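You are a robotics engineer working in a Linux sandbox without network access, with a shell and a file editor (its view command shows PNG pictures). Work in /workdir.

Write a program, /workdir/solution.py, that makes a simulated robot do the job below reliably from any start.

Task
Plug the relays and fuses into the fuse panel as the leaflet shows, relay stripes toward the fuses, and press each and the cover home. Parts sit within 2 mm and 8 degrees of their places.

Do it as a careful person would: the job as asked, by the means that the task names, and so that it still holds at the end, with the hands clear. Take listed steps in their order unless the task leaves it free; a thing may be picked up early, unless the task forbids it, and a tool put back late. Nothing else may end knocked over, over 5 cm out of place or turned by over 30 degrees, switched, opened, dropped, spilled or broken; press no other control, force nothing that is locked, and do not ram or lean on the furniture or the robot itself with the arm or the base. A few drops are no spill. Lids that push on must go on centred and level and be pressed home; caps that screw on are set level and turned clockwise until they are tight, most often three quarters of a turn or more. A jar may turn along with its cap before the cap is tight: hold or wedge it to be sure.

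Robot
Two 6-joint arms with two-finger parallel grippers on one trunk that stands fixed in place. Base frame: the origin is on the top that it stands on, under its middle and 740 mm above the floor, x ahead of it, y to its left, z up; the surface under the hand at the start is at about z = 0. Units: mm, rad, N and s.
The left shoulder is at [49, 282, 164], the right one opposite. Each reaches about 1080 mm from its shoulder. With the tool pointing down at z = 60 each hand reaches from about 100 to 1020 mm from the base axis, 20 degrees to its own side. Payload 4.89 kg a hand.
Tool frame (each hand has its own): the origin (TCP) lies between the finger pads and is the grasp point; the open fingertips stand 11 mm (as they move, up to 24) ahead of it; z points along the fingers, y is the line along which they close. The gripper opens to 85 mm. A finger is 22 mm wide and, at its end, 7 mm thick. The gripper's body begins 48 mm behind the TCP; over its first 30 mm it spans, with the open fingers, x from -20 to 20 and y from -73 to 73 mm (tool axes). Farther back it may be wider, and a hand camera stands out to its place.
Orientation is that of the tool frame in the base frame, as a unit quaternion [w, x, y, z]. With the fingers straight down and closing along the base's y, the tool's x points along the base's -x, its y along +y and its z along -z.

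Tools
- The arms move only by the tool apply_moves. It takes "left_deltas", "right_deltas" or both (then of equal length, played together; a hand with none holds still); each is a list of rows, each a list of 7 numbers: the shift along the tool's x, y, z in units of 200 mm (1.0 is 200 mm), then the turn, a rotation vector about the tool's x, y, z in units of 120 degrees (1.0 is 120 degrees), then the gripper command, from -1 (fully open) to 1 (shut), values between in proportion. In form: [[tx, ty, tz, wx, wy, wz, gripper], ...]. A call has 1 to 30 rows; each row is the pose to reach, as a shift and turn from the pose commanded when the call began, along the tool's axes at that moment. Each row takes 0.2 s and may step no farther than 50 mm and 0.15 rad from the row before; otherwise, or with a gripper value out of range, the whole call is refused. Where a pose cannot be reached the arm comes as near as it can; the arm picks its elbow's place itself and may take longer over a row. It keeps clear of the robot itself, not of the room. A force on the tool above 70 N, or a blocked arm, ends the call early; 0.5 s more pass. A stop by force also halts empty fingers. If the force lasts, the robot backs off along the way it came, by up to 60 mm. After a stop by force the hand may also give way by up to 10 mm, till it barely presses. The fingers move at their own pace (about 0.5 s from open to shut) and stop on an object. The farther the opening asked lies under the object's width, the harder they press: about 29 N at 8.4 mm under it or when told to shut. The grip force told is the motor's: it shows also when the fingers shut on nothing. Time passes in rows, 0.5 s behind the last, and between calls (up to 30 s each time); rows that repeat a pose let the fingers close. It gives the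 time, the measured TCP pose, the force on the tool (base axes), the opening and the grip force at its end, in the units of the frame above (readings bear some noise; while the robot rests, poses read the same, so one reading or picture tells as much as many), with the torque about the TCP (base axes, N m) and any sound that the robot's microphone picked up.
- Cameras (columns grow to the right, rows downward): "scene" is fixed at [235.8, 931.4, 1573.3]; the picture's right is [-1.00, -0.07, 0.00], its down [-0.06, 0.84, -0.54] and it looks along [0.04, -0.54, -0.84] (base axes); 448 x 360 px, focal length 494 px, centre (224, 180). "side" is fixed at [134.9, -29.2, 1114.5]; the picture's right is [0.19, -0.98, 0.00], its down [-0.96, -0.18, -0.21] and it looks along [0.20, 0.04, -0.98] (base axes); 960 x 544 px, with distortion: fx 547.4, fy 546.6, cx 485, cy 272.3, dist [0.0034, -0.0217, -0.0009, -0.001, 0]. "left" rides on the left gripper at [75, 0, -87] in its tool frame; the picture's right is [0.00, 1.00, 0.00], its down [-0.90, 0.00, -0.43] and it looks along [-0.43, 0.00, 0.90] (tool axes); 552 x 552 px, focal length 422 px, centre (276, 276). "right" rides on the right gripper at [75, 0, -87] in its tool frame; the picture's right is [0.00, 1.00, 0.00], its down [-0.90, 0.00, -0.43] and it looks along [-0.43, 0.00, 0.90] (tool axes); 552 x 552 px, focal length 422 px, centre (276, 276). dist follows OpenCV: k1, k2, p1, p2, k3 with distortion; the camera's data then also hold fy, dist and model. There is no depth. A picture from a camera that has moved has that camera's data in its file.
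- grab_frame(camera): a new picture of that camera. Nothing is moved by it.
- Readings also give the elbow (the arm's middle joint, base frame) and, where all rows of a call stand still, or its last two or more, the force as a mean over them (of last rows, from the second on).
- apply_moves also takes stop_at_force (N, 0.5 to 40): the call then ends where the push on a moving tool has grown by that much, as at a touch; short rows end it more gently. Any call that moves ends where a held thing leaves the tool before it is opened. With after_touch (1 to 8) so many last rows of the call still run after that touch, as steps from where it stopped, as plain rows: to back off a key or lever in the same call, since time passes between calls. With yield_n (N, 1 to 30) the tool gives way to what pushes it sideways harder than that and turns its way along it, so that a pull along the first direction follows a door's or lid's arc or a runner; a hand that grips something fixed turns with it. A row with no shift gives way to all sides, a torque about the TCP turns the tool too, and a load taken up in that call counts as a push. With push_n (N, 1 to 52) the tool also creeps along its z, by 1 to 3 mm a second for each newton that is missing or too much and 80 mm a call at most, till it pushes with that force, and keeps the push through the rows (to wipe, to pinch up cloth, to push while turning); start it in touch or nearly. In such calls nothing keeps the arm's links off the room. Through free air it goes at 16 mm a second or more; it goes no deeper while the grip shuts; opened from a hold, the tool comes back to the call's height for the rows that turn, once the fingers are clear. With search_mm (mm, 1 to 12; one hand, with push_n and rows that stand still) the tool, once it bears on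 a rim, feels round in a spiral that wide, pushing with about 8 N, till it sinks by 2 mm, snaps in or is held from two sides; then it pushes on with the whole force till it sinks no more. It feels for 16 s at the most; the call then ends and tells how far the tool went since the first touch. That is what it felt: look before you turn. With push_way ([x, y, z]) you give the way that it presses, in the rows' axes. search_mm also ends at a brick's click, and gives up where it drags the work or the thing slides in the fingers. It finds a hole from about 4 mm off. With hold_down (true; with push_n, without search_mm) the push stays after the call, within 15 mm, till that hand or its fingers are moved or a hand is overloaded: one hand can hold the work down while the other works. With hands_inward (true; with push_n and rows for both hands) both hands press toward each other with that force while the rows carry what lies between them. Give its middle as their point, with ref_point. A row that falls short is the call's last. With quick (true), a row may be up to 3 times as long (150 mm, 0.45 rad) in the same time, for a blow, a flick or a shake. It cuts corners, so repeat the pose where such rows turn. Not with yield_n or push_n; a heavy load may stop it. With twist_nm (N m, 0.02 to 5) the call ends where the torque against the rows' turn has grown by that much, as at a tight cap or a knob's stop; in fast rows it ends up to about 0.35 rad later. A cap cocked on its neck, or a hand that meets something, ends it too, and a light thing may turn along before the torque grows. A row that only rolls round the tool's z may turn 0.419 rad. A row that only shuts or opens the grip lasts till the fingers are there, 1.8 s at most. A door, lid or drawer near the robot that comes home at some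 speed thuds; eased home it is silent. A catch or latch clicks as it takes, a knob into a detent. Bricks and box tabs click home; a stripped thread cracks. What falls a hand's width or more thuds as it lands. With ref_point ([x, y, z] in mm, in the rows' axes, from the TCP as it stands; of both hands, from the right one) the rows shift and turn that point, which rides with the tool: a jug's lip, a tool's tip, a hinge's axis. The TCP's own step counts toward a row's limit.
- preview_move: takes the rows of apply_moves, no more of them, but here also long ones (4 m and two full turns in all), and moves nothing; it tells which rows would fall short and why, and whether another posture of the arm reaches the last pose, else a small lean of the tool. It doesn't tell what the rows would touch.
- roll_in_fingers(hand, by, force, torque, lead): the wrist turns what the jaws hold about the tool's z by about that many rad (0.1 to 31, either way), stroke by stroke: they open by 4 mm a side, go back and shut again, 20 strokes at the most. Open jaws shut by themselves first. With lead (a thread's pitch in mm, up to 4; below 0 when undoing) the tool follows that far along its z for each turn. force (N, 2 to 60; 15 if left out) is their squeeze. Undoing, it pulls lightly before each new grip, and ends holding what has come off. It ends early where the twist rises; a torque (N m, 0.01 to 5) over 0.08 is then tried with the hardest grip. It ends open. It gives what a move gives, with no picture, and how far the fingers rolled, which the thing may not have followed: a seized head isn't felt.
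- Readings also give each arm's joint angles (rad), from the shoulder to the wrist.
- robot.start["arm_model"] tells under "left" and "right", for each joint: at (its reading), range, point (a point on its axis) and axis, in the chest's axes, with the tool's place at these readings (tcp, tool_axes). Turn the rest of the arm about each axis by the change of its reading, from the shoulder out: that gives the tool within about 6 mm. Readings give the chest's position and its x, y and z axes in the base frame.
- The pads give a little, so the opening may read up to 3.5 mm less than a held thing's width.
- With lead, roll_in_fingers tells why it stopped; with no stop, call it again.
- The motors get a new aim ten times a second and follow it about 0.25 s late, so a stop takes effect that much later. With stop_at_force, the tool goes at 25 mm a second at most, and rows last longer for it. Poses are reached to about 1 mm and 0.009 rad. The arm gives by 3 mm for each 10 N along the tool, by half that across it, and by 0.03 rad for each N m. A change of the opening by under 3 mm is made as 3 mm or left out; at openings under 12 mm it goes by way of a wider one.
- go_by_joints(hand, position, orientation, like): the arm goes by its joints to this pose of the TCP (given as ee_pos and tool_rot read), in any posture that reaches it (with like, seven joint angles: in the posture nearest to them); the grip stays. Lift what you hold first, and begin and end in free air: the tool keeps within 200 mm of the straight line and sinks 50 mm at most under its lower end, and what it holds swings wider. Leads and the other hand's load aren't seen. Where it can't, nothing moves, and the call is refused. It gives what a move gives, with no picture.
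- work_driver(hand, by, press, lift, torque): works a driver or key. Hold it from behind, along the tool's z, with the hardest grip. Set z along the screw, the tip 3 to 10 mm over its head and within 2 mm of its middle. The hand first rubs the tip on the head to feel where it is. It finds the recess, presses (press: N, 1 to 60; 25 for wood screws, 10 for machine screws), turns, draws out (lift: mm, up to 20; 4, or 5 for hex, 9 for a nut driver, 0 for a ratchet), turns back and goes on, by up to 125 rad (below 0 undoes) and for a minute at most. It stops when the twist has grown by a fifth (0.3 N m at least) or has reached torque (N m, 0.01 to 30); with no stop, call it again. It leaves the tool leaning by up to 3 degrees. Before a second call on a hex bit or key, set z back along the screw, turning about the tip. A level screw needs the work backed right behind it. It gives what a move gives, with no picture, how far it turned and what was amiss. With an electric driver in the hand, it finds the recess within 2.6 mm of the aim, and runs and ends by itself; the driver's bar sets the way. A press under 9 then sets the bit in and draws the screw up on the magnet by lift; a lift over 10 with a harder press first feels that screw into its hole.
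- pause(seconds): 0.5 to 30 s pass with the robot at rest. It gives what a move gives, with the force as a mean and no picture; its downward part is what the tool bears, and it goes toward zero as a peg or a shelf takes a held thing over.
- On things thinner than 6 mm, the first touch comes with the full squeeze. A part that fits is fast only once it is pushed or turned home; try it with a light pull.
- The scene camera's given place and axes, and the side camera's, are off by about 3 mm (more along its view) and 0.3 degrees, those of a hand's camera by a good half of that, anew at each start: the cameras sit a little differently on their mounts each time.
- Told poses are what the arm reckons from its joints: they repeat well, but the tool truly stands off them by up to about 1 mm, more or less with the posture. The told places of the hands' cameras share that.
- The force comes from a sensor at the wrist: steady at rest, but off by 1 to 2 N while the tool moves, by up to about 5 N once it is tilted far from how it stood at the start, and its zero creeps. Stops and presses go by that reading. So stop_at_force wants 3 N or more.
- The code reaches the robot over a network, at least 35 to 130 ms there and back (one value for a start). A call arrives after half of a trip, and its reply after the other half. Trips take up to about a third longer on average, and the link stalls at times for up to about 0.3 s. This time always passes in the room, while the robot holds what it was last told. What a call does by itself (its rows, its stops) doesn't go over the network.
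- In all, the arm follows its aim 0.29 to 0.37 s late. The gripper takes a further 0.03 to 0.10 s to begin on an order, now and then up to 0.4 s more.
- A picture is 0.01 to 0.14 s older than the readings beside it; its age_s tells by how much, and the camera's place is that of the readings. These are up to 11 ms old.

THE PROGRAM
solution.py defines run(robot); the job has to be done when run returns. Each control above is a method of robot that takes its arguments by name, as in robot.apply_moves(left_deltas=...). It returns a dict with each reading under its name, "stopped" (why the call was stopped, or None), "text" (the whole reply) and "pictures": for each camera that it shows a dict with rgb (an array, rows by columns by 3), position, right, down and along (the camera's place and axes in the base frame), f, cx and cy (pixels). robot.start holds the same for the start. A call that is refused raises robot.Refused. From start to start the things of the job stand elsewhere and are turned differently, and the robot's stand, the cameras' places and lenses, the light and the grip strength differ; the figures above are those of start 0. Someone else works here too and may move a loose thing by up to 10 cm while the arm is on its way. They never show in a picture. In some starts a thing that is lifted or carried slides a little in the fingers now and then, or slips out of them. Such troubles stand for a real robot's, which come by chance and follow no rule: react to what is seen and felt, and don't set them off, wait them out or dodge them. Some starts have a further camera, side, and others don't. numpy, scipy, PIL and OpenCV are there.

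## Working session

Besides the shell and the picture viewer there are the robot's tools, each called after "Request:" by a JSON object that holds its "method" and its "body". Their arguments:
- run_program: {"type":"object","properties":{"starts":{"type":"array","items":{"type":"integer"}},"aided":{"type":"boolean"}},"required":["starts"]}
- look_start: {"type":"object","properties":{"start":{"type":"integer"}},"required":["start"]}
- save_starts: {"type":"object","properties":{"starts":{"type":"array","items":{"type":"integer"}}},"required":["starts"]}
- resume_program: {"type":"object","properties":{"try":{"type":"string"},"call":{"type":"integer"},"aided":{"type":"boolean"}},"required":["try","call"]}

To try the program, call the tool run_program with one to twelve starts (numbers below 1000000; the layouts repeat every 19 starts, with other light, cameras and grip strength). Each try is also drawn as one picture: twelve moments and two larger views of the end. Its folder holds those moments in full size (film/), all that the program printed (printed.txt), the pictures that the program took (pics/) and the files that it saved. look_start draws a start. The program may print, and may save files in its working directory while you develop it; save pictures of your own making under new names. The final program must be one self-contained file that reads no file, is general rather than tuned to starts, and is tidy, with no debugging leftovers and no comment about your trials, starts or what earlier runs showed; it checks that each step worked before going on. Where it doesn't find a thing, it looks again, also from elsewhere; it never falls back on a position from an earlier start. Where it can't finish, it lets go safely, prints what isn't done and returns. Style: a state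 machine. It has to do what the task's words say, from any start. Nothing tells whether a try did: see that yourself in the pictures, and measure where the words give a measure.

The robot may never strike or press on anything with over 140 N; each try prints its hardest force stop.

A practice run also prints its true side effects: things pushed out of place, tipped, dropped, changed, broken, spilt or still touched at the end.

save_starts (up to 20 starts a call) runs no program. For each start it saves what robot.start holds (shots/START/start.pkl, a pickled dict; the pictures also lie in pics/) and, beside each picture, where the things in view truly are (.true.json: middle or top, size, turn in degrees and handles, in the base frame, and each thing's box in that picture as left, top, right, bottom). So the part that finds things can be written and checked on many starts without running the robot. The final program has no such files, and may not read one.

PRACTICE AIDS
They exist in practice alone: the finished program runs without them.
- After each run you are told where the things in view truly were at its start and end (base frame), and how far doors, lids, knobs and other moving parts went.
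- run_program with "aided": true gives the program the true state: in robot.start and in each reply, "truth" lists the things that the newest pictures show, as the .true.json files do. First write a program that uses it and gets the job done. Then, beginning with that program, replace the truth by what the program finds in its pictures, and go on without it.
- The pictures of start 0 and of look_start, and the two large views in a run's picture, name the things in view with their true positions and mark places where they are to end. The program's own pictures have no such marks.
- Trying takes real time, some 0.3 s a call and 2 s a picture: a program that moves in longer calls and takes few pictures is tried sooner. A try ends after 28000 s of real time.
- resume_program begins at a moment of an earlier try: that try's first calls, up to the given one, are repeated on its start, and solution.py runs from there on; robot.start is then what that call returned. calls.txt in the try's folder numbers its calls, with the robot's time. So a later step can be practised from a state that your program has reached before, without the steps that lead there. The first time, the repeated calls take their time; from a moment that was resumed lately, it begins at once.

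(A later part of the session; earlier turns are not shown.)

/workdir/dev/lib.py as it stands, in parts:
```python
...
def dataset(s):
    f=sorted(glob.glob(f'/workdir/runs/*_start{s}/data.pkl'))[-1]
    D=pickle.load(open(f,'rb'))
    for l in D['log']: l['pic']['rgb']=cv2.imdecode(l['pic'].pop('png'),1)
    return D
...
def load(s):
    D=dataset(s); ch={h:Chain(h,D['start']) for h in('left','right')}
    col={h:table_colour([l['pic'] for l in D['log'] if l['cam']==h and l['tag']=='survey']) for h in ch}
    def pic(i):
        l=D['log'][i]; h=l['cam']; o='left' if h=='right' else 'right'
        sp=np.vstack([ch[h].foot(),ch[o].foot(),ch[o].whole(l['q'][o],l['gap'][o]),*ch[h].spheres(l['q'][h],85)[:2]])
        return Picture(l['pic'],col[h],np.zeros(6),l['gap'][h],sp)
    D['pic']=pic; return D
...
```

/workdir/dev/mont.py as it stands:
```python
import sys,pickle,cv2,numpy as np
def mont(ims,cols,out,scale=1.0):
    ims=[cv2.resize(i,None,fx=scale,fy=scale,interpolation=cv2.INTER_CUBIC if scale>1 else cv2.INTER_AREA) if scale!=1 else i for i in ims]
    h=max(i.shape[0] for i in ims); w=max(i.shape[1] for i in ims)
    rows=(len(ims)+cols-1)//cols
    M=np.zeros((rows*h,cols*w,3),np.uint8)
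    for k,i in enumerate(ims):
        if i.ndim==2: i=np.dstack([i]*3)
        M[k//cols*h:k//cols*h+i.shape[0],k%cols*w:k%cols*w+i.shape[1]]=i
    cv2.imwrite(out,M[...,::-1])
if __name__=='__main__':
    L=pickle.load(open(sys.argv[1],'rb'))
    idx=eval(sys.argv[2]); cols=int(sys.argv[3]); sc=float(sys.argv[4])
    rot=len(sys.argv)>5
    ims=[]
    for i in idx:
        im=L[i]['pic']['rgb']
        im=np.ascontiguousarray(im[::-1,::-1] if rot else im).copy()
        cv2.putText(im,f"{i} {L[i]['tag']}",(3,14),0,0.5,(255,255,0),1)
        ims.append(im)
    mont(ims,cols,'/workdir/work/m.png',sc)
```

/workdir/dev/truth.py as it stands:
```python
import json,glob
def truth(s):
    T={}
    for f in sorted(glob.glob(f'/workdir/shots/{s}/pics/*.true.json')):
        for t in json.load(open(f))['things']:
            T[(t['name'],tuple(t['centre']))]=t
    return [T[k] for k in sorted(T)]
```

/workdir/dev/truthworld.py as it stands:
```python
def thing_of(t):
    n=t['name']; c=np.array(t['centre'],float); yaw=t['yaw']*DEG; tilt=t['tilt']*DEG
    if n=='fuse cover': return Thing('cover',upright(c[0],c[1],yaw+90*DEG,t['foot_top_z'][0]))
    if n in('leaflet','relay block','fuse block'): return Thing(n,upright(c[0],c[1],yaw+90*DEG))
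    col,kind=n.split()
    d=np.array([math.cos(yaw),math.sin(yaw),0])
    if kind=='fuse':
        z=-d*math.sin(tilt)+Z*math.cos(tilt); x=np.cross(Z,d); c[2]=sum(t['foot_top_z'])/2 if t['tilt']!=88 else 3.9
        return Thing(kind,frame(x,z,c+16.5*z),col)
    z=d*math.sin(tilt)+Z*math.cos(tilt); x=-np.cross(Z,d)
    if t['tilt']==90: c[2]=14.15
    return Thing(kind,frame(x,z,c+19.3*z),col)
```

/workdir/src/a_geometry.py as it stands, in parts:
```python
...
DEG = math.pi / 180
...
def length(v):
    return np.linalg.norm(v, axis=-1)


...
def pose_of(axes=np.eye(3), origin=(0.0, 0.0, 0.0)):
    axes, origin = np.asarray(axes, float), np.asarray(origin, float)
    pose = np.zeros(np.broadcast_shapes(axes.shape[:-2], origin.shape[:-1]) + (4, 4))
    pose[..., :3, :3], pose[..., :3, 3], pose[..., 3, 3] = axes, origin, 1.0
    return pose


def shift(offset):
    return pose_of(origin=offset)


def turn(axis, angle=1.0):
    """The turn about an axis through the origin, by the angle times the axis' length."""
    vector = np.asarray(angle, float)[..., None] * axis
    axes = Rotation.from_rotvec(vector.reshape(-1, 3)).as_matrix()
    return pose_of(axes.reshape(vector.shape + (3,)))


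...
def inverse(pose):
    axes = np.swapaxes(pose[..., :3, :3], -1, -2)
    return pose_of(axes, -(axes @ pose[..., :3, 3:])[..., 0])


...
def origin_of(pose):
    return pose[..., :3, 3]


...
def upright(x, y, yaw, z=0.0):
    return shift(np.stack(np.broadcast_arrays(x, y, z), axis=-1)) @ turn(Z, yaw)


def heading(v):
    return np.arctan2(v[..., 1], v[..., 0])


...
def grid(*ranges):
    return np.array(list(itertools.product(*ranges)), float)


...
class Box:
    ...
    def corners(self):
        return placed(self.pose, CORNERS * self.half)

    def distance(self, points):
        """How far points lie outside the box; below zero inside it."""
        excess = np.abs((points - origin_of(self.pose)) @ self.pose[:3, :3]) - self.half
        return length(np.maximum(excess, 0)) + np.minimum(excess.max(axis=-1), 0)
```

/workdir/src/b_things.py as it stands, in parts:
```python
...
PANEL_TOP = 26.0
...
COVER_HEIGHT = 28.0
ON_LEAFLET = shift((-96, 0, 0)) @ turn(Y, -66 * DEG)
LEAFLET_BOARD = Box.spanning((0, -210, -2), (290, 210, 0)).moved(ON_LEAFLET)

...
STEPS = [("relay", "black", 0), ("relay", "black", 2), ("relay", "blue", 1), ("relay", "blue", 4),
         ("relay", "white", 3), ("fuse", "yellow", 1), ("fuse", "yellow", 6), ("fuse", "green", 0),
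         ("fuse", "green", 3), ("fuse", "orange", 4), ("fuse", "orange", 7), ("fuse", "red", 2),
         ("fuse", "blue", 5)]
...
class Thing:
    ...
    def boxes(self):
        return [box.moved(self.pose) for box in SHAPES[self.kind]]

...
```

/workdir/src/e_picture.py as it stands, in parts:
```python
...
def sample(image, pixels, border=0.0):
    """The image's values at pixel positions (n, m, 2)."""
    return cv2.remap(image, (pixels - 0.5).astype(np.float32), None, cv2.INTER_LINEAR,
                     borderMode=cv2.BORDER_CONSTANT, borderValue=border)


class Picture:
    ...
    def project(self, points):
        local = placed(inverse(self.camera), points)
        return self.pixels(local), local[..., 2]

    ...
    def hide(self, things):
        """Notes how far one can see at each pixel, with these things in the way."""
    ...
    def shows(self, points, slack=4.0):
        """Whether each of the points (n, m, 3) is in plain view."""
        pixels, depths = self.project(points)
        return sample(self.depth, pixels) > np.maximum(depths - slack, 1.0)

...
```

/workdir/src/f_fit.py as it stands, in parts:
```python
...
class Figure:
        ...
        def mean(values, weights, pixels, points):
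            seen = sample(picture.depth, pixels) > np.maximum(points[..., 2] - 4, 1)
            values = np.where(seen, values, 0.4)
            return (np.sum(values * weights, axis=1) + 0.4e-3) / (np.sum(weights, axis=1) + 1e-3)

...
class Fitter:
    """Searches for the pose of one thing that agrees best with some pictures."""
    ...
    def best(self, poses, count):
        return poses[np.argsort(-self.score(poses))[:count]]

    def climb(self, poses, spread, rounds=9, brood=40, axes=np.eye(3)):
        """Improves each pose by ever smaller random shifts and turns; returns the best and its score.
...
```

View /workdir/work/m.png

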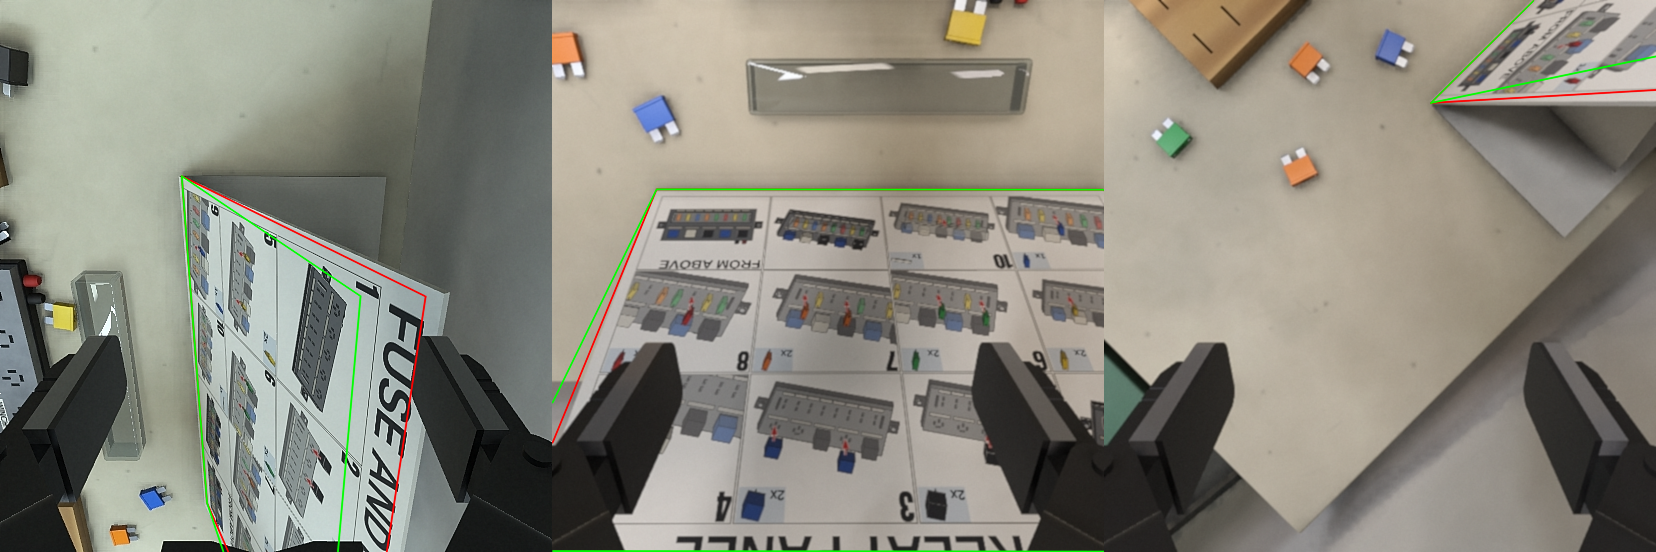

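```bash
cd /workdir/src
sed -i 's/turn(Y, -66 \* DEG)/turn(Y, -60 * DEG)/; s/(290, 210, 0)/(306, 210, 0)/g' b_things.py
cat > g_find.py <<'E'
# --------------------------------------------------------------------------------------
# Finding things
# --------------------------------------------------------------------------------------

ON_THE_LEVEL = np.array([1.0, 1.0, 0.0, 0.0, 0.0, 1.0])
# A part at rest: how it is turned, and how high the middle of its body is above the support.
LYING = {"fuse": (turn(X, 88 * DEG), 4.2), "relay": (turn(X, 90 * DEG), 14.0)}
STANDING = {"fuse": [(turn(Y, 90 * DEG), 14.2), (turn(X, 180 * DEG), 11.0)],
            "relay": [(turn(X, 180 * DEG), 13.5), (np.eye(4), 25.1)]}


class Plan:
    """The table from above, put together from pictures."""

    CELL = 3.0
    POINTS = np.dstack(np.meshgrid(np.arange(-170, 860, CELL), np.arange(-780, 780, CELL), indexing="ij"))

    def __init__(self, pictures):
        self.pictures, self.lookups = pictures, {}

    def tone(self, name, height):
        """The mean of a tone at that height over the pictures that show each cell."""
        if height not in self.lookups:
            points = np.dstack([self.POINTS, np.full(self.POINTS.shape[:2], height)])
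            self.lookups[height] = [(picture.project(points)[0].astype(np.float32), picture.shows(points))
                                    for picture in self.pictures]
        total, count = np.zeros((2,) + self.POINTS.shape[:2], np.float32)
        for picture, (pixels, shown) in zip(self.pictures, self.lookups[height]):
            total += shown * sample(picture.tone(name), pixels)
            count += shown
        return total / (count + 0.05)

    def table(self):
        """The corners of the rectangle that the table's colour fills."""
        bare = cv2.morphologyEx(np.uint8(self.tone("table", 0) > 0.5), cv2.MORPH_OPEN, np.ones((7, 7), np.uint8))
        labels, count = ndimage.label(cv2.morphologyEx(bare, cv2.MORPH_CLOSE, np.ones((21, 21), np.uint8)))
        largest = 1 + np.argmax(ndimage.sum(bare, labels, np.arange(1, count + 1)))
        return cv2.boxPoints(cv2.minAreaRect(self.POINTS[labels == largest].astype(np.float32)))

    def spots(self, name, height, half, count, table):
        """Places (x, y, yaw) on the table where a patch of that tone and size stands out most."""
        tone = self.tone(name, height)
        tone *= cv2.fillConvexPoly(np.zeros_like(tone), np.int32((table - self.POINTS[0, 0])[:, ::-1] / self.CELL), 1.0)
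        size = int((math.hypot(*half) + 15) / self.CELL)
        offsets = np.dstack(np.mgrid[-size:size + 1, -size:size + 1]) * self.CELL
        yaws = np.arange(0, 180, 180 if half[0] == half[1] else 5) * DEG
        answers = []
        for yaw in yaws:
            excess = (np.abs(offsets @ turn(Z, yaw)[:2, :2]) - half).max(axis=-1)
            inside, ring = excess < 0, (excess > 5) & (excess < 14)
            answers.append(cv2.filter2D(tone, -1, np.float32(inside / inside.sum() - 0.8 * ring / ring.sum())))
        answer, yaw = np.max(answers, axis=0), yaws[np.argmax(answers, axis=0)]
        found = []
        while len(found) < count and answer.max() > 0.08:
            cell = np.unravel_index(answer.argmax(), answer.shape)
            found.append((*self.POINTS[cell], yaw[cell]))
            answer[length(self.POINTS - self.POINTS[cell]) < 2.2 * min(half)] = 0
        return found


def showing(pictures, point, radius, count):
    """The pictures that show the surroundings of a point best."""
    points = (point + radius * grid((-1, 0, 1), (-1, 0, 1), [0]))[None]
    shares = np.array([picture.shows(points, radius).mean() for picture in pictures])
    merits = shares - np.array([length(picture.eye - point) for picture in pictures]) / 1500
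    return [pictures[index] for index in np.argsort(-merits)[:count] if shares[index] > 0.4 * shares.max() > 0]


def find_leaflet(pictures):
    fitter = Fitter("leaflet", "", pictures)
    seeds = fitter.best(upright(*grid(np.arange(440, 800, 20), np.arange(-300, 301, 30), [0]).T), 6)
    pose = fitter.climb(seeds, ON_THE_LEVEL * (15, 15, 0, 0, 0, 0.05), brood=24)[0]
    return Thing("leaflet", pose)


def find_large(kind, plan, table):
    """Candidates for the panel, a block or the cover, each with its score."""
    figure, found = FIGURES[kind], []
    top = PANEL_TOP if kind == "panel" else 0.0
    for x, y, yaw in plan.spots(figure.tone, 20, figure.box.half[:2], 5 if kind == "cover" else 2, table):
        pictures = showing(plan.pictures, np.array([x, y, 20]), 50, 4)
        if pictures:
            seeds = upright(x, y, yaw + np.array([0, 0, math.pi, math.pi]), top)
            pose, score = Fitter(kind, "", pictures).climb(seeds, ON_THE_LEVEL * (4, 4, 0, 0, 0, 0.04), rounds=11)
            found.append((score, Thing(kind, pose)))
    return found


def resting(kind, attitude, centre, floor=0.0, reach=4.0):
    """Poses of a part that rests in this attitude near a place."""
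    tilt, height = attitude
    x, y, yaw = grid((-reach, 0, reach), (-reach, 0, reach), np.arange(0, 360, 15) * DEG).T
    return upright(centre[0] + x, centre[1] + y, yaw, floor + height) @ tilt @ inverse(FIGURES[kind].box.pose)


def centre_of(thing):
    """The middle of a thing's body."""
    return origin_of(thing.pose @ FIGURES[thing.kind].box.pose)


def fit_resting(fitter, kind, attitude, centre, floor=0.0):
    seeds = fitter.best(resting(kind, attitude, centre, floor), 5)
    return fitter.climb(seeds, ON_THE_LEVEL * (2, 2, 0, 0, 0, 0.1), brood=24)


def fit_tumbled(fitter, centre):
    """Fits a part in any attitude and at any height, on the first picture's ray through a point."""
    count = 2400
    way = fitter.pictures[0].eye - centre
    centres = centre + way * ((RANDOM.uniform(4, 62, count) - centre[2]) / way[2])[:, None]
    seeds = (pose_of(Rotation.random(count, RANDOM).as_matrix(), centres + RANDOM.normal(0, 2.5, (count, 3)))
             @ shift(-fitter.pivot))
    pose = fitter.climb(fitter.best(seeds, 24), (3, 3, 4, 0.25, 0.25, 0.25), rounds=12)[0]
    # A body looks much the same when turned by quarters; the pins tell which way it is.
    quarters = pose_of(Rotation.create_group("O").as_matrix())
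    seeds = pose @ shift(fitter.pivot) @ quarters @ shift(-fitter.pivot)
    return fitter.climb(fitter.best(seeds, 8), (1.5, 1.5, 2, 0.1, 0.1, 0.1), rounds=12)


def floor_under(point, things):
    """The height of the flat top that lies under a point."""
    tops = [box.corners()[:, 2].max() for thing in things if thing.kind not in (*LYING, "leaflet")
            for box in thing.boxes()[:1] if box.distance(np.array([*point[:2], box.pose[2, 3]])) < 0]
    return max(tops, default=0.0)


def find_parts(colour, plan, table, things):
    """Candidates for the parts of one colour, each with its score."""
    found = []
    for kind in sorted({kind for kind, shade, _ in STEPS if shade == colour}):
        for height in (8, 32) if kind == "fuse" else (22, 48):
            for x, y, _ in plan.spots(colour, height, (11, 11), 5, table):
                centre = np.array([x, y, height])
                floor = floor_under(centre, things)
                pictures = showing(plan.pictures, centre, 12, 3)
                if pictures and (floor > 0) == (height > 30):
                    pose, score = fit_resting(Fitter(kind, colour, pictures), kind, LYING[kind], centre, floor)
                    found.append((score, Thing(kind, pose, colour)))
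    return found


def choose(candidates, names, least):
    """The best candidates that fill the list of names, no two of them in one place."""
    chosen, names = [], list(names)
    for score, thing in sorted(candidates, key=lambda candidate: -candidate[0]):
        if (score > least and thing.name in names
                and all(length(centre_of(thing) - centre_of(other))[()] > 21 for other in chosen)):
            chosen.append(thing)
            names.remove(thing.name)
    return chosen


E
cat > /workdir/dev/evalsurvey.py <<'E'
exec(open('/workdir/dev/lib.py').read())
def survey(D,verbose=False):
    P=[D['pic'](i) for i,l in enumerate(D['log']) if l['tag']=='survey']
    t0=time.time()
    things=[find_leaflet(P)]; t1=time.time()
    for p in P: p.hide(things)
    plan=Plan(P); table=plan.table()
    c=find_large('panel',plan,table); things+=choose(c,['panel'],0); allc=list(c)
    c=find_large('relay block',plan,table)+find_large('fuse block',plan,table); things+=choose(c,['relay block','fuse block'],0); allc+=c
    for p in P: p.hide(things)
    plan=Plan(P)
    c=find_large('cover',plan,table); things+=choose(c,['cover'],0); allc+=c; t2=time.time()
    c=[x for col in sorted({s[1] for s in STEPS}) for x in find_parts(col,plan,table,things)]; allc+=c
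    things+=choose(c,[f'{b} {a}' for a,b,_ in STEPS],0)
    return things,allc,table,(t1-t0,t2-t1,time.time()-t2)
if __name__=='__main__':
  for s in eval(sys.argv[1]):
    D=load(s); things,allc,table,ts=survey(D)
    T=[thing_of(t) for t in D['truth']]; out=[]
    sc={id(t):a for a,t in allc}
    for t in things:
        m=[u for u in T if u.name==t.name]
        if not m: out.append(f"{t.name} {origin_of(t.pose)[:2].round()} {heading(t.pose[:3,0])/DEG:.1f} {sc[id(t)]:.2f}"); continue
        u=min(m,key=lambda u:length(centre_of(u)-centre_of(t))); e=length(centre_of(u)-centre_of(t))
        a=np.arccos(np.clip(u.pose[:3,2]@t.pose[:3,2] if t.kind in LYING else abs(u.pose[:3,0]@t.pose[:3,0]),-1,1))/DEG
        if e>3.5 or a>(8 if t.kind in LYING else 2) or sc.get(id(t),1)<0.55: out.append(f"{t.name} e{e:.0f} a{a:.0f} s{sc.get(id(t),1):.2f}")
    fp=[(round(a,2),t.name) for a,t in sorted(allc,key=lambda c:-c[0]) if t.kind!='panel' and 'block' not in t.kind and all(length(centre_of(u)-centre_of(t))>22 for u in T)][:2]
    print(s,len(things),table.min(0).round(),table.max(0).round(),np.round(ts,1),out,'FP',[(float(a),b) for a,b in fp],flush=True)
    pickle.dump(things,open(f'/workdir/work/things{s}.pkl','wb'))
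E
cd /workdir; export OMP_NUM_THREADS=1 OPENBLAS_NUM_THREADS=1; (python3 dev/evalsurvey.py "(0,1,2,3,4,5,6)" > /tmp/a.txt 2>&1 &  python3 dev/evalsurvey.py "(8,9,10,12,13,18)" > /tmp/b.txt 2>&1; wait); cat /tmp/a.txt /tmp/b.txt
```

```text
0 18 [ -50. -678.] [811. 555.] [1.1 4.6 4.4] ['panel [371. -61.] 0.0 0.69', 'white relay e589 a13 s0.49'] FP [(0.5, 'cover'), (0.49, 'white relay')]
1 18 [ -50. -576.] [808. 654.] [1.1 4.2 4.6] ['panel [369.  41.] -0.2 0.72', 'white relay e1 a2 s0.54'] FP [(0.54, 'cover'), (0.49, 'white relay')]
2 18 [ -98. -720.] [769. 555.] [1.  4.8 4.9] ['panel [321. -60.] -0.0 0.70'] FP [(0.51, 'white relay'), (0.49, 'cover')]
3 18 [-105. -730.] [768. 511.] [1.  4.7 4.8] ['panel [ 320. -112.] 0.0 0.76', 'blue relay e1 a4 s0.51', 'white relay e559 a30 s0.50', 'blue relay e525 a90 s0.30'] FP [(0.5, 'white relay'), (0.49, 'white relay')]
4 18 [-170. -669.] [715. 555.] [1.  4.6 5.1] ['panel [269. -60.] -0.6 0.62', 'red fuse e4 a1 s0.77', 'white relay e2 a1 s0.55'] FP [(0.54, 'cover'), (0.53, 'cover')]
Traceback (most recent call last):
  File "/workdir/dev/evalsurvey.py", line 27, in <module>
    fp=[(round(a,2),t.name) for a,t in sorted(allc,key=lambda c:-c[0]) if t.kind!='panel' and 'block' not in t.kind and all(length(centre_of(u)-centre_of(t))>22 for u in T)][:2]
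                                                                                                                        ~~~^^^^^^^^^^^^^^^^^^^^^^^^^^^^^^^^^^^^^^^^^^^^^^^^^
  File "/workdir/dev/evalsurvey.py", line 27, in <genexpr>
    fp=[(round(a,2),t.name) for a,t in sorted(allc,key=lambda c:-c[0]) if t.kind!='panel' and 'block' not in t.kind and all(length(centre_of(u)-centre_of(t))>22 for u in T)][:2]
                                                                                                                                   ~~~~~~~~~^^^
  File "/workdir/src/g_find.py", line 98, in centre_of
    return origin_of(thing.pose @ FIGURES[thing.kind].box.pose)
                                  ~~~~~~~^^^^^^^^^^^^
KeyError: 'coil'
8 18 [-170. -732.] [721. 558.] [1.1 4.5 4. ] ['panel [220. -60.] -0.2 0.62', 'black relay e2 a2 s0.55', 'black relay e517 a113 s0.55', 'white relay e1 a1 s0.50'] FP [(0.55, 'black relay'), (0.53, 'black relay')]
9 18 [ -56. -673.] [812. 661.] [0.9 4.3 4.5] ['panel [369.  41.] -0.3 0.72', 'cover e2 a0 s0.55', 'white relay e1 a2 s0.53'] FP [(0.47, 'red fuse'), (0.47, 'white relay')]
10 18 [ -64. -674.] [865. 780.] [1.1 4.4 4.9] ['leaflet e15 a0 s1.00', 'panel [369.  38.] 0.1 0.67', 'orange fuse e12 a168 s0.65', 'white relay e4 a1 s0.50'] FP [(0.52, 'cover'), (0.49, 'cover')]
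12 18 [-179. -628.] [702. 609.] [0.9 4.5 4. ] ['panel [218. -11.] 0.3 0.67'] FP [(0.52, 'black relay'), (0.48, 'cover')]
13 18 [ -50. -537.] [808. 777.] [1.  4.5 4.5] ['panel [370. 141.] 0.1 0.69', 'white relay e167 a90 s0.49'] FP [(0.53, 'cover'), (0.51, 'cover')]
18 18 [ -53. -669.] [808. 654.] [1.1 4.4 5.3] ['panel [368.  41.] 0.6 0.68', 'relay block e4 a1 s0.77', 'cover e4 a0 s0.67', 'green fuse e4 a0 s0.80', 'blue relay e4 a0 s0.76', 'blue relay e5 a0 s0.67', 'black relay e4 a0 s0.62', 'black relay e5 a23 s0.57', 'white relay e4 a1 s0.55'] FP [(0.49, 'white relay'), (0.49, 'cover')]
```

```bash
cd /workdir; sed -i "s/    for l in D\['log'\]: l\['pic'\]\['rgb'\]=cv2.imdecode(l\['pic'\].pop('png'),1)/&\n    D['truth']=[t for t in D['truth'] if t['name'].split()[-1] in('fuse','relay','cover','block','leaflet')]/" dev/lib.py
cat > /tmp/t10.py <<'E'
exec(open('/workdir/dev/lib.py').read())
ims=[[],[],[],[]]
for s in (0,3,8,10,13,18):
  D=load(s)
  for k,col in enumerate(('white','black')):
    for tag in ('near','oblique'):
      i=[i for i,l in enumerate(D['log']) if l['tag']==f'{tag} {col} relay']
      if not i: continue
      p=D['pic'](i[-1]); c=(slice(200,352),)*2
      ims[2*k].append(p.rgb[c]); ims[2*k+1].append(np.uint8(255*np.dstack([p.tone(n)[c] for n in('black','white','metal')])))
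for r in ims: r+=[r[0]*0]*(12-len(r))
mont(sum(ims,[]),12,'work/m.png',1)
E
python3 /tmp/t10.py
```

```text
(no output)
```

View /workdir/work/m.png

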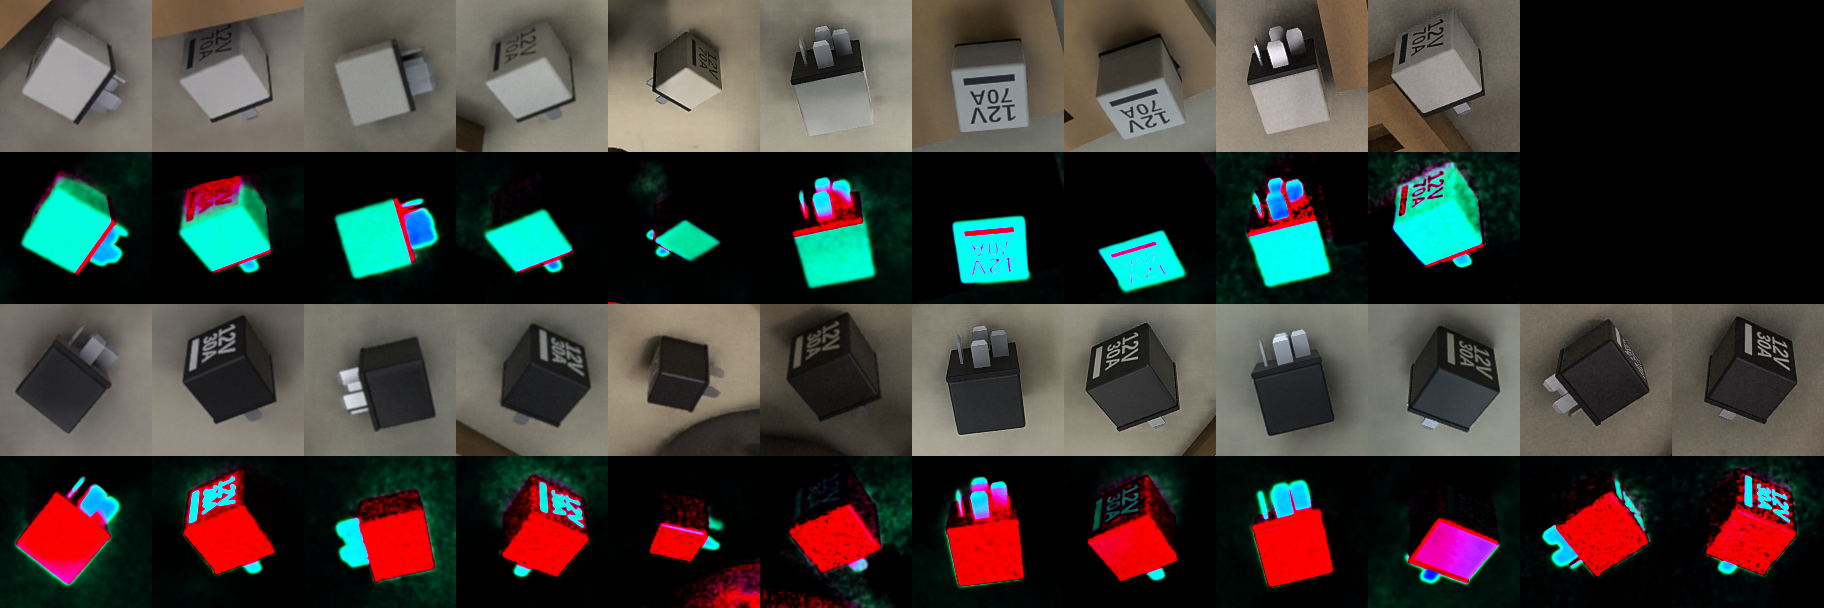

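```bash
cd /workdir; ls; wc -l src/*.py dev/*.py; cat src/a_geometry.py src/b_things.py
```

```text
build.sh
dev
pics
runs
shots
solution.py
src
start0
work
  136 src/a_geometry.py
   74 src/b_things.py
  218 src/c_body.py
   92 src/d_arm.py
  179 src/e_picture.py
  130 src/f_fit.py
  152 src/g_find.py
   46 dev/base0.py
   85 dev/collect.py
   20 dev/e1.py
   18 dev/e2.py
   28 dev/e3.py
   64 dev/e4.py
   48 dev/e5.py
   43 dev/e6.py
   29 dev/evalsurvey.py
   38 dev/exp0.py
   14 dev/geo.py
   54 dev/kin0.py
   38 dev/lib.py
   21 dev/mont.py
   25 dev/prev.py
    7 dev/truth.py
   12 dev/truthworld.py
 1571 total
"""Plugs the relays and fuses into the fuse panel, presses each home and fits the cover.

Lengths are in mm, angles in rad, forces in N. Poses are 4 x 4 matrices in the base frame;
most helpers also take stacks of them.
"""
import itertools
import math
from dataclasses import dataclass, field

import cv2
import numpy as np
from scipy import ndimage
from scipy.optimize import least_squares
from scipy.spatial.transform import Rotation

# --------------------------------------------------------------------------------------
# Geometry
# --------------------------------------------------------------------------------------

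X, Y, Z = np.eye(3)
DEG = math.pi / 180
CORNERS = np.array(list(itertools.product((-1.0, 1.0), repeat=3)))


def length(v):
    return np.linalg.norm(v, axis=-1)


def unit(v):
    return v / np.maximum(length(v), 1e-9)[..., None]


def dot(a, b):
    return np.sum(a * b, axis=-1)


def pose_of(axes=np.eye(3), origin=(0.0, 0.0, 0.0)):
    axes, origin = np.asarray(axes, float), np.asarray(origin, float)
    pose = np.zeros(np.broadcast_shapes(axes.shape[:-2], origin.shape[:-1]) + (4, 4))
    pose[..., :3, :3], pose[..., :3, 3], pose[..., 3, 3] = axes, origin, 1.0
    return pose


def shift(offset):
    return pose_of(origin=offset)


def turn(axis, angle=1.0):
    """The turn about an axis through the origin, by the angle times the axis' length."""
    vector = np.asarray(angle, float)[..., None] * axis
    axes = Rotation.from_rotvec(vector.reshape(-1, 3)).as_matrix()
    return pose_of(axes.reshape(vector.shape + (3,)))


def turn_vector(pose):
    axes = pose[..., :3, :3]
    return Rotation.from_matrix(axes.reshape(-1, 3, 3)).as_rotvec().reshape(axes.shape[:-1])


def frame(x, z, origin=(0.0, 0.0, 0.0)):
    x, z = np.broadcast_arrays(x, z)
    return pose_of(np.stack([x, np.cross(z, x), z], axis=-1), origin)


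def inverse(pose):
    axes = np.swapaxes(pose[..., :3, :3], -1, -2)
    return pose_of(axes, -(axes @ pose[..., :3, 3:])[..., 0])


def placed(pose, points):
    """Points (n, 3) given in a frame, as seen from outside it."""
    return points @ np.swapaxes(pose[..., :3, :3], -1, -2) + pose[..., None, :3, 3]


def origin_of(pose):
    return pose[..., :3, 3]


def raised(pose, height):
    return shift(np.asarray(height, float)[..., None] * Z) @ pose


def upright(x, y, yaw, z=0.0):
    return shift(np.stack(np.broadcast_arrays(x, y, z), axis=-1)) @ turn(Z, yaw)


def heading(v):
    return np.arctan2(v[..., 1], v[..., 0])


def between(start, goal, shares):
    """Poses on the straight way from start to goal."""
    shares = np.asarray(shares, float)
    poses = start @ turn(turn_vector(inverse(start) @ goal), shares)
    poses[..., :3, 3] = origin_of(start) + shares[..., None] * (origin_of(goal) - origin_of(start))
    return poses


def apart(a, b):
    """The distance and the angle between two poses."""
    step = inverse(a) @ b
    return length(origin_of(step)), length(turn_vector(step))


def nudged(pose, twist):
    """The pose after a small shift and turn (six numbers) in its own axes."""
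    twist = np.asarray(twist, float)
    return pose @ shift(twist[..., :3]) @ turn(twist[..., 3:])


def grid(*ranges):
    return np.array(list(itertools.product(*ranges)), float)


@dataclass
class Box:
    pose: np.ndarray
    half: np.ndarray

    @classmethod
    def spanning(cls, low, high):
        low, high = np.array(low, float), np.array(high, float)
        return cls(shift((low + high) / 2), (high - low) / 2)

    def moved(self, pose):
        return Box(pose @ self.pose, self.half)

    def corners(self):
        return placed(self.pose, CORNERS * self.half)

    def distance(self, points):
        """How far points lie outside the box; below zero inside it."""
        excess = np.abs((points - origin_of(self.pose)) @ self.pose[:3, :3]) - self.half
        return length(np.maximum(excess, 0)) + np.minimum(excess.max(axis=-1), 0)


# --------------------------------------------------------------------------------------
# The things of the job
# --------------------------------------------------------------------------------------

# The panel's frame lies in its top face, x from the fuse row toward the relay row. A part's
# frame lies in the middle of its top face and is parallel to the panel's once it is plugged
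# in. The other things have theirs on the table, under their middle.
PANEL_TOP = 26.0
PIN_LENGTH = 11.0
FUSE_ROW, FUSE_PITCH, FUSE_HEIGHT = -30.0, 27.0, 22.0
RELAY_ROW, RELAY_PITCH, RELAY_HEIGHT = 34.0, 48.0, 27.6
COVER_HEIGHT = 28.0
ON_LEAFLET = shift((-96, 0, 0)) @ turn(Y, -60 * DEG)
LEAFLET_BOARD = Box.spanning((0, -210, -2), (306, 210, 0)).moved(ON_LEAFLET)

SHAPES = {
    "fuse": [Box.spanning((-14.55, -4.5, -3), (14.55, 4.5, 0)),
             Box.spanning((-14, -3.8, -22), (14, 3.8, -3)),
             Box.spanning((-12.2, -0.5, -33), (12.2, 0.5, -22))],
    "relay": [Box.spanning((-14.15, -14.15, -27.6), (14.15, 14.15, 0)),
              Box.spanning((-11, -9, -38.6), (9, 9, -27.6))],
    "cover": [Box.spanning((-21, -114, 0), (21, 114, COVER_HEIGHT))],
    "panel": [Box.spanning((-64, -124, -PANEL_TOP), (58, 124, 0)),
              Box.spanning((-14, -142, -PANEL_TOP), (14, 142, -16)),
              Box.spanning((58, 76, -PANEL_TOP), (74, 100, 0))]
             + [Box.spanning((-45, y - 2.5, 0), (-15, y + 2.5, 8)) for y in (-109, 109)],
    "relay block": [Box.spanning((-60, -85, 0), (60, 85, 21))],
    "fuse block": [Box.spanning((-60, -78, 0), (60, 78, 21))],
    "leaflet": [Box.spanning((0, -210, -150), (306, 210, 0)).moved(ON_LEAFLET)],
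}

# The leaflet's steps in their order: kind, colour and socket, counted from the left.
STEPS = [("relay", "black", 0), ("relay", "black", 2), ("relay", "blue", 1), ("relay", "blue", 4),
         ("relay", "white", 3), ("fuse", "yellow", 1), ("fuse", "yellow", 6), ("fuse", "green", 0),
         ("fuse", "green", 3), ("fuse", "orange", 4), ("fuse", "orange", 7), ("fuse", "red", 2),
         ("fuse", "blue", 5)]


def home_on_panel(kind, socket):
    """The pose, in the panel's frame, of a part or the cover that is pressed home."""
    if kind == "fuse":
        return shift((FUSE_ROW, (3.5 - socket) * FUSE_PITCH, FUSE_HEIGHT))
    if kind == "relay":
        return shift((RELAY_ROW, (2 - socket) * RELAY_PITCH, RELAY_HEIGHT))
    return shift((FUSE_ROW, 0, 0))


@dataclass(eq=False)
class Thing:
    kind: str
    pose: np.ndarray
    colour: str = ""

    @property
    def name(self):
        return f"{self.colour} {self.kind}".strip()

    def boxes(self):
        return [box.moved(self.pose) for box in SHAPES[self.kind]]

    def middle(self):
        corners = np.vstack([box.corners() for box in self.boxes()])
        return (corners.min(axis=0) + corners.max(axis=0)) / 2


def outline_points(kind):
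    """Points on a thing's surface, in its frame, that stand for it in collision checks."""
    points = []
    for box in SHAPES[kind]:
        ranges = [np.linspace(-h, h, 2 + int(h // 10)) for h in box.half]
        points.append(placed(box.pose, grid(*ranges)))
    return np.vstack(points)
```

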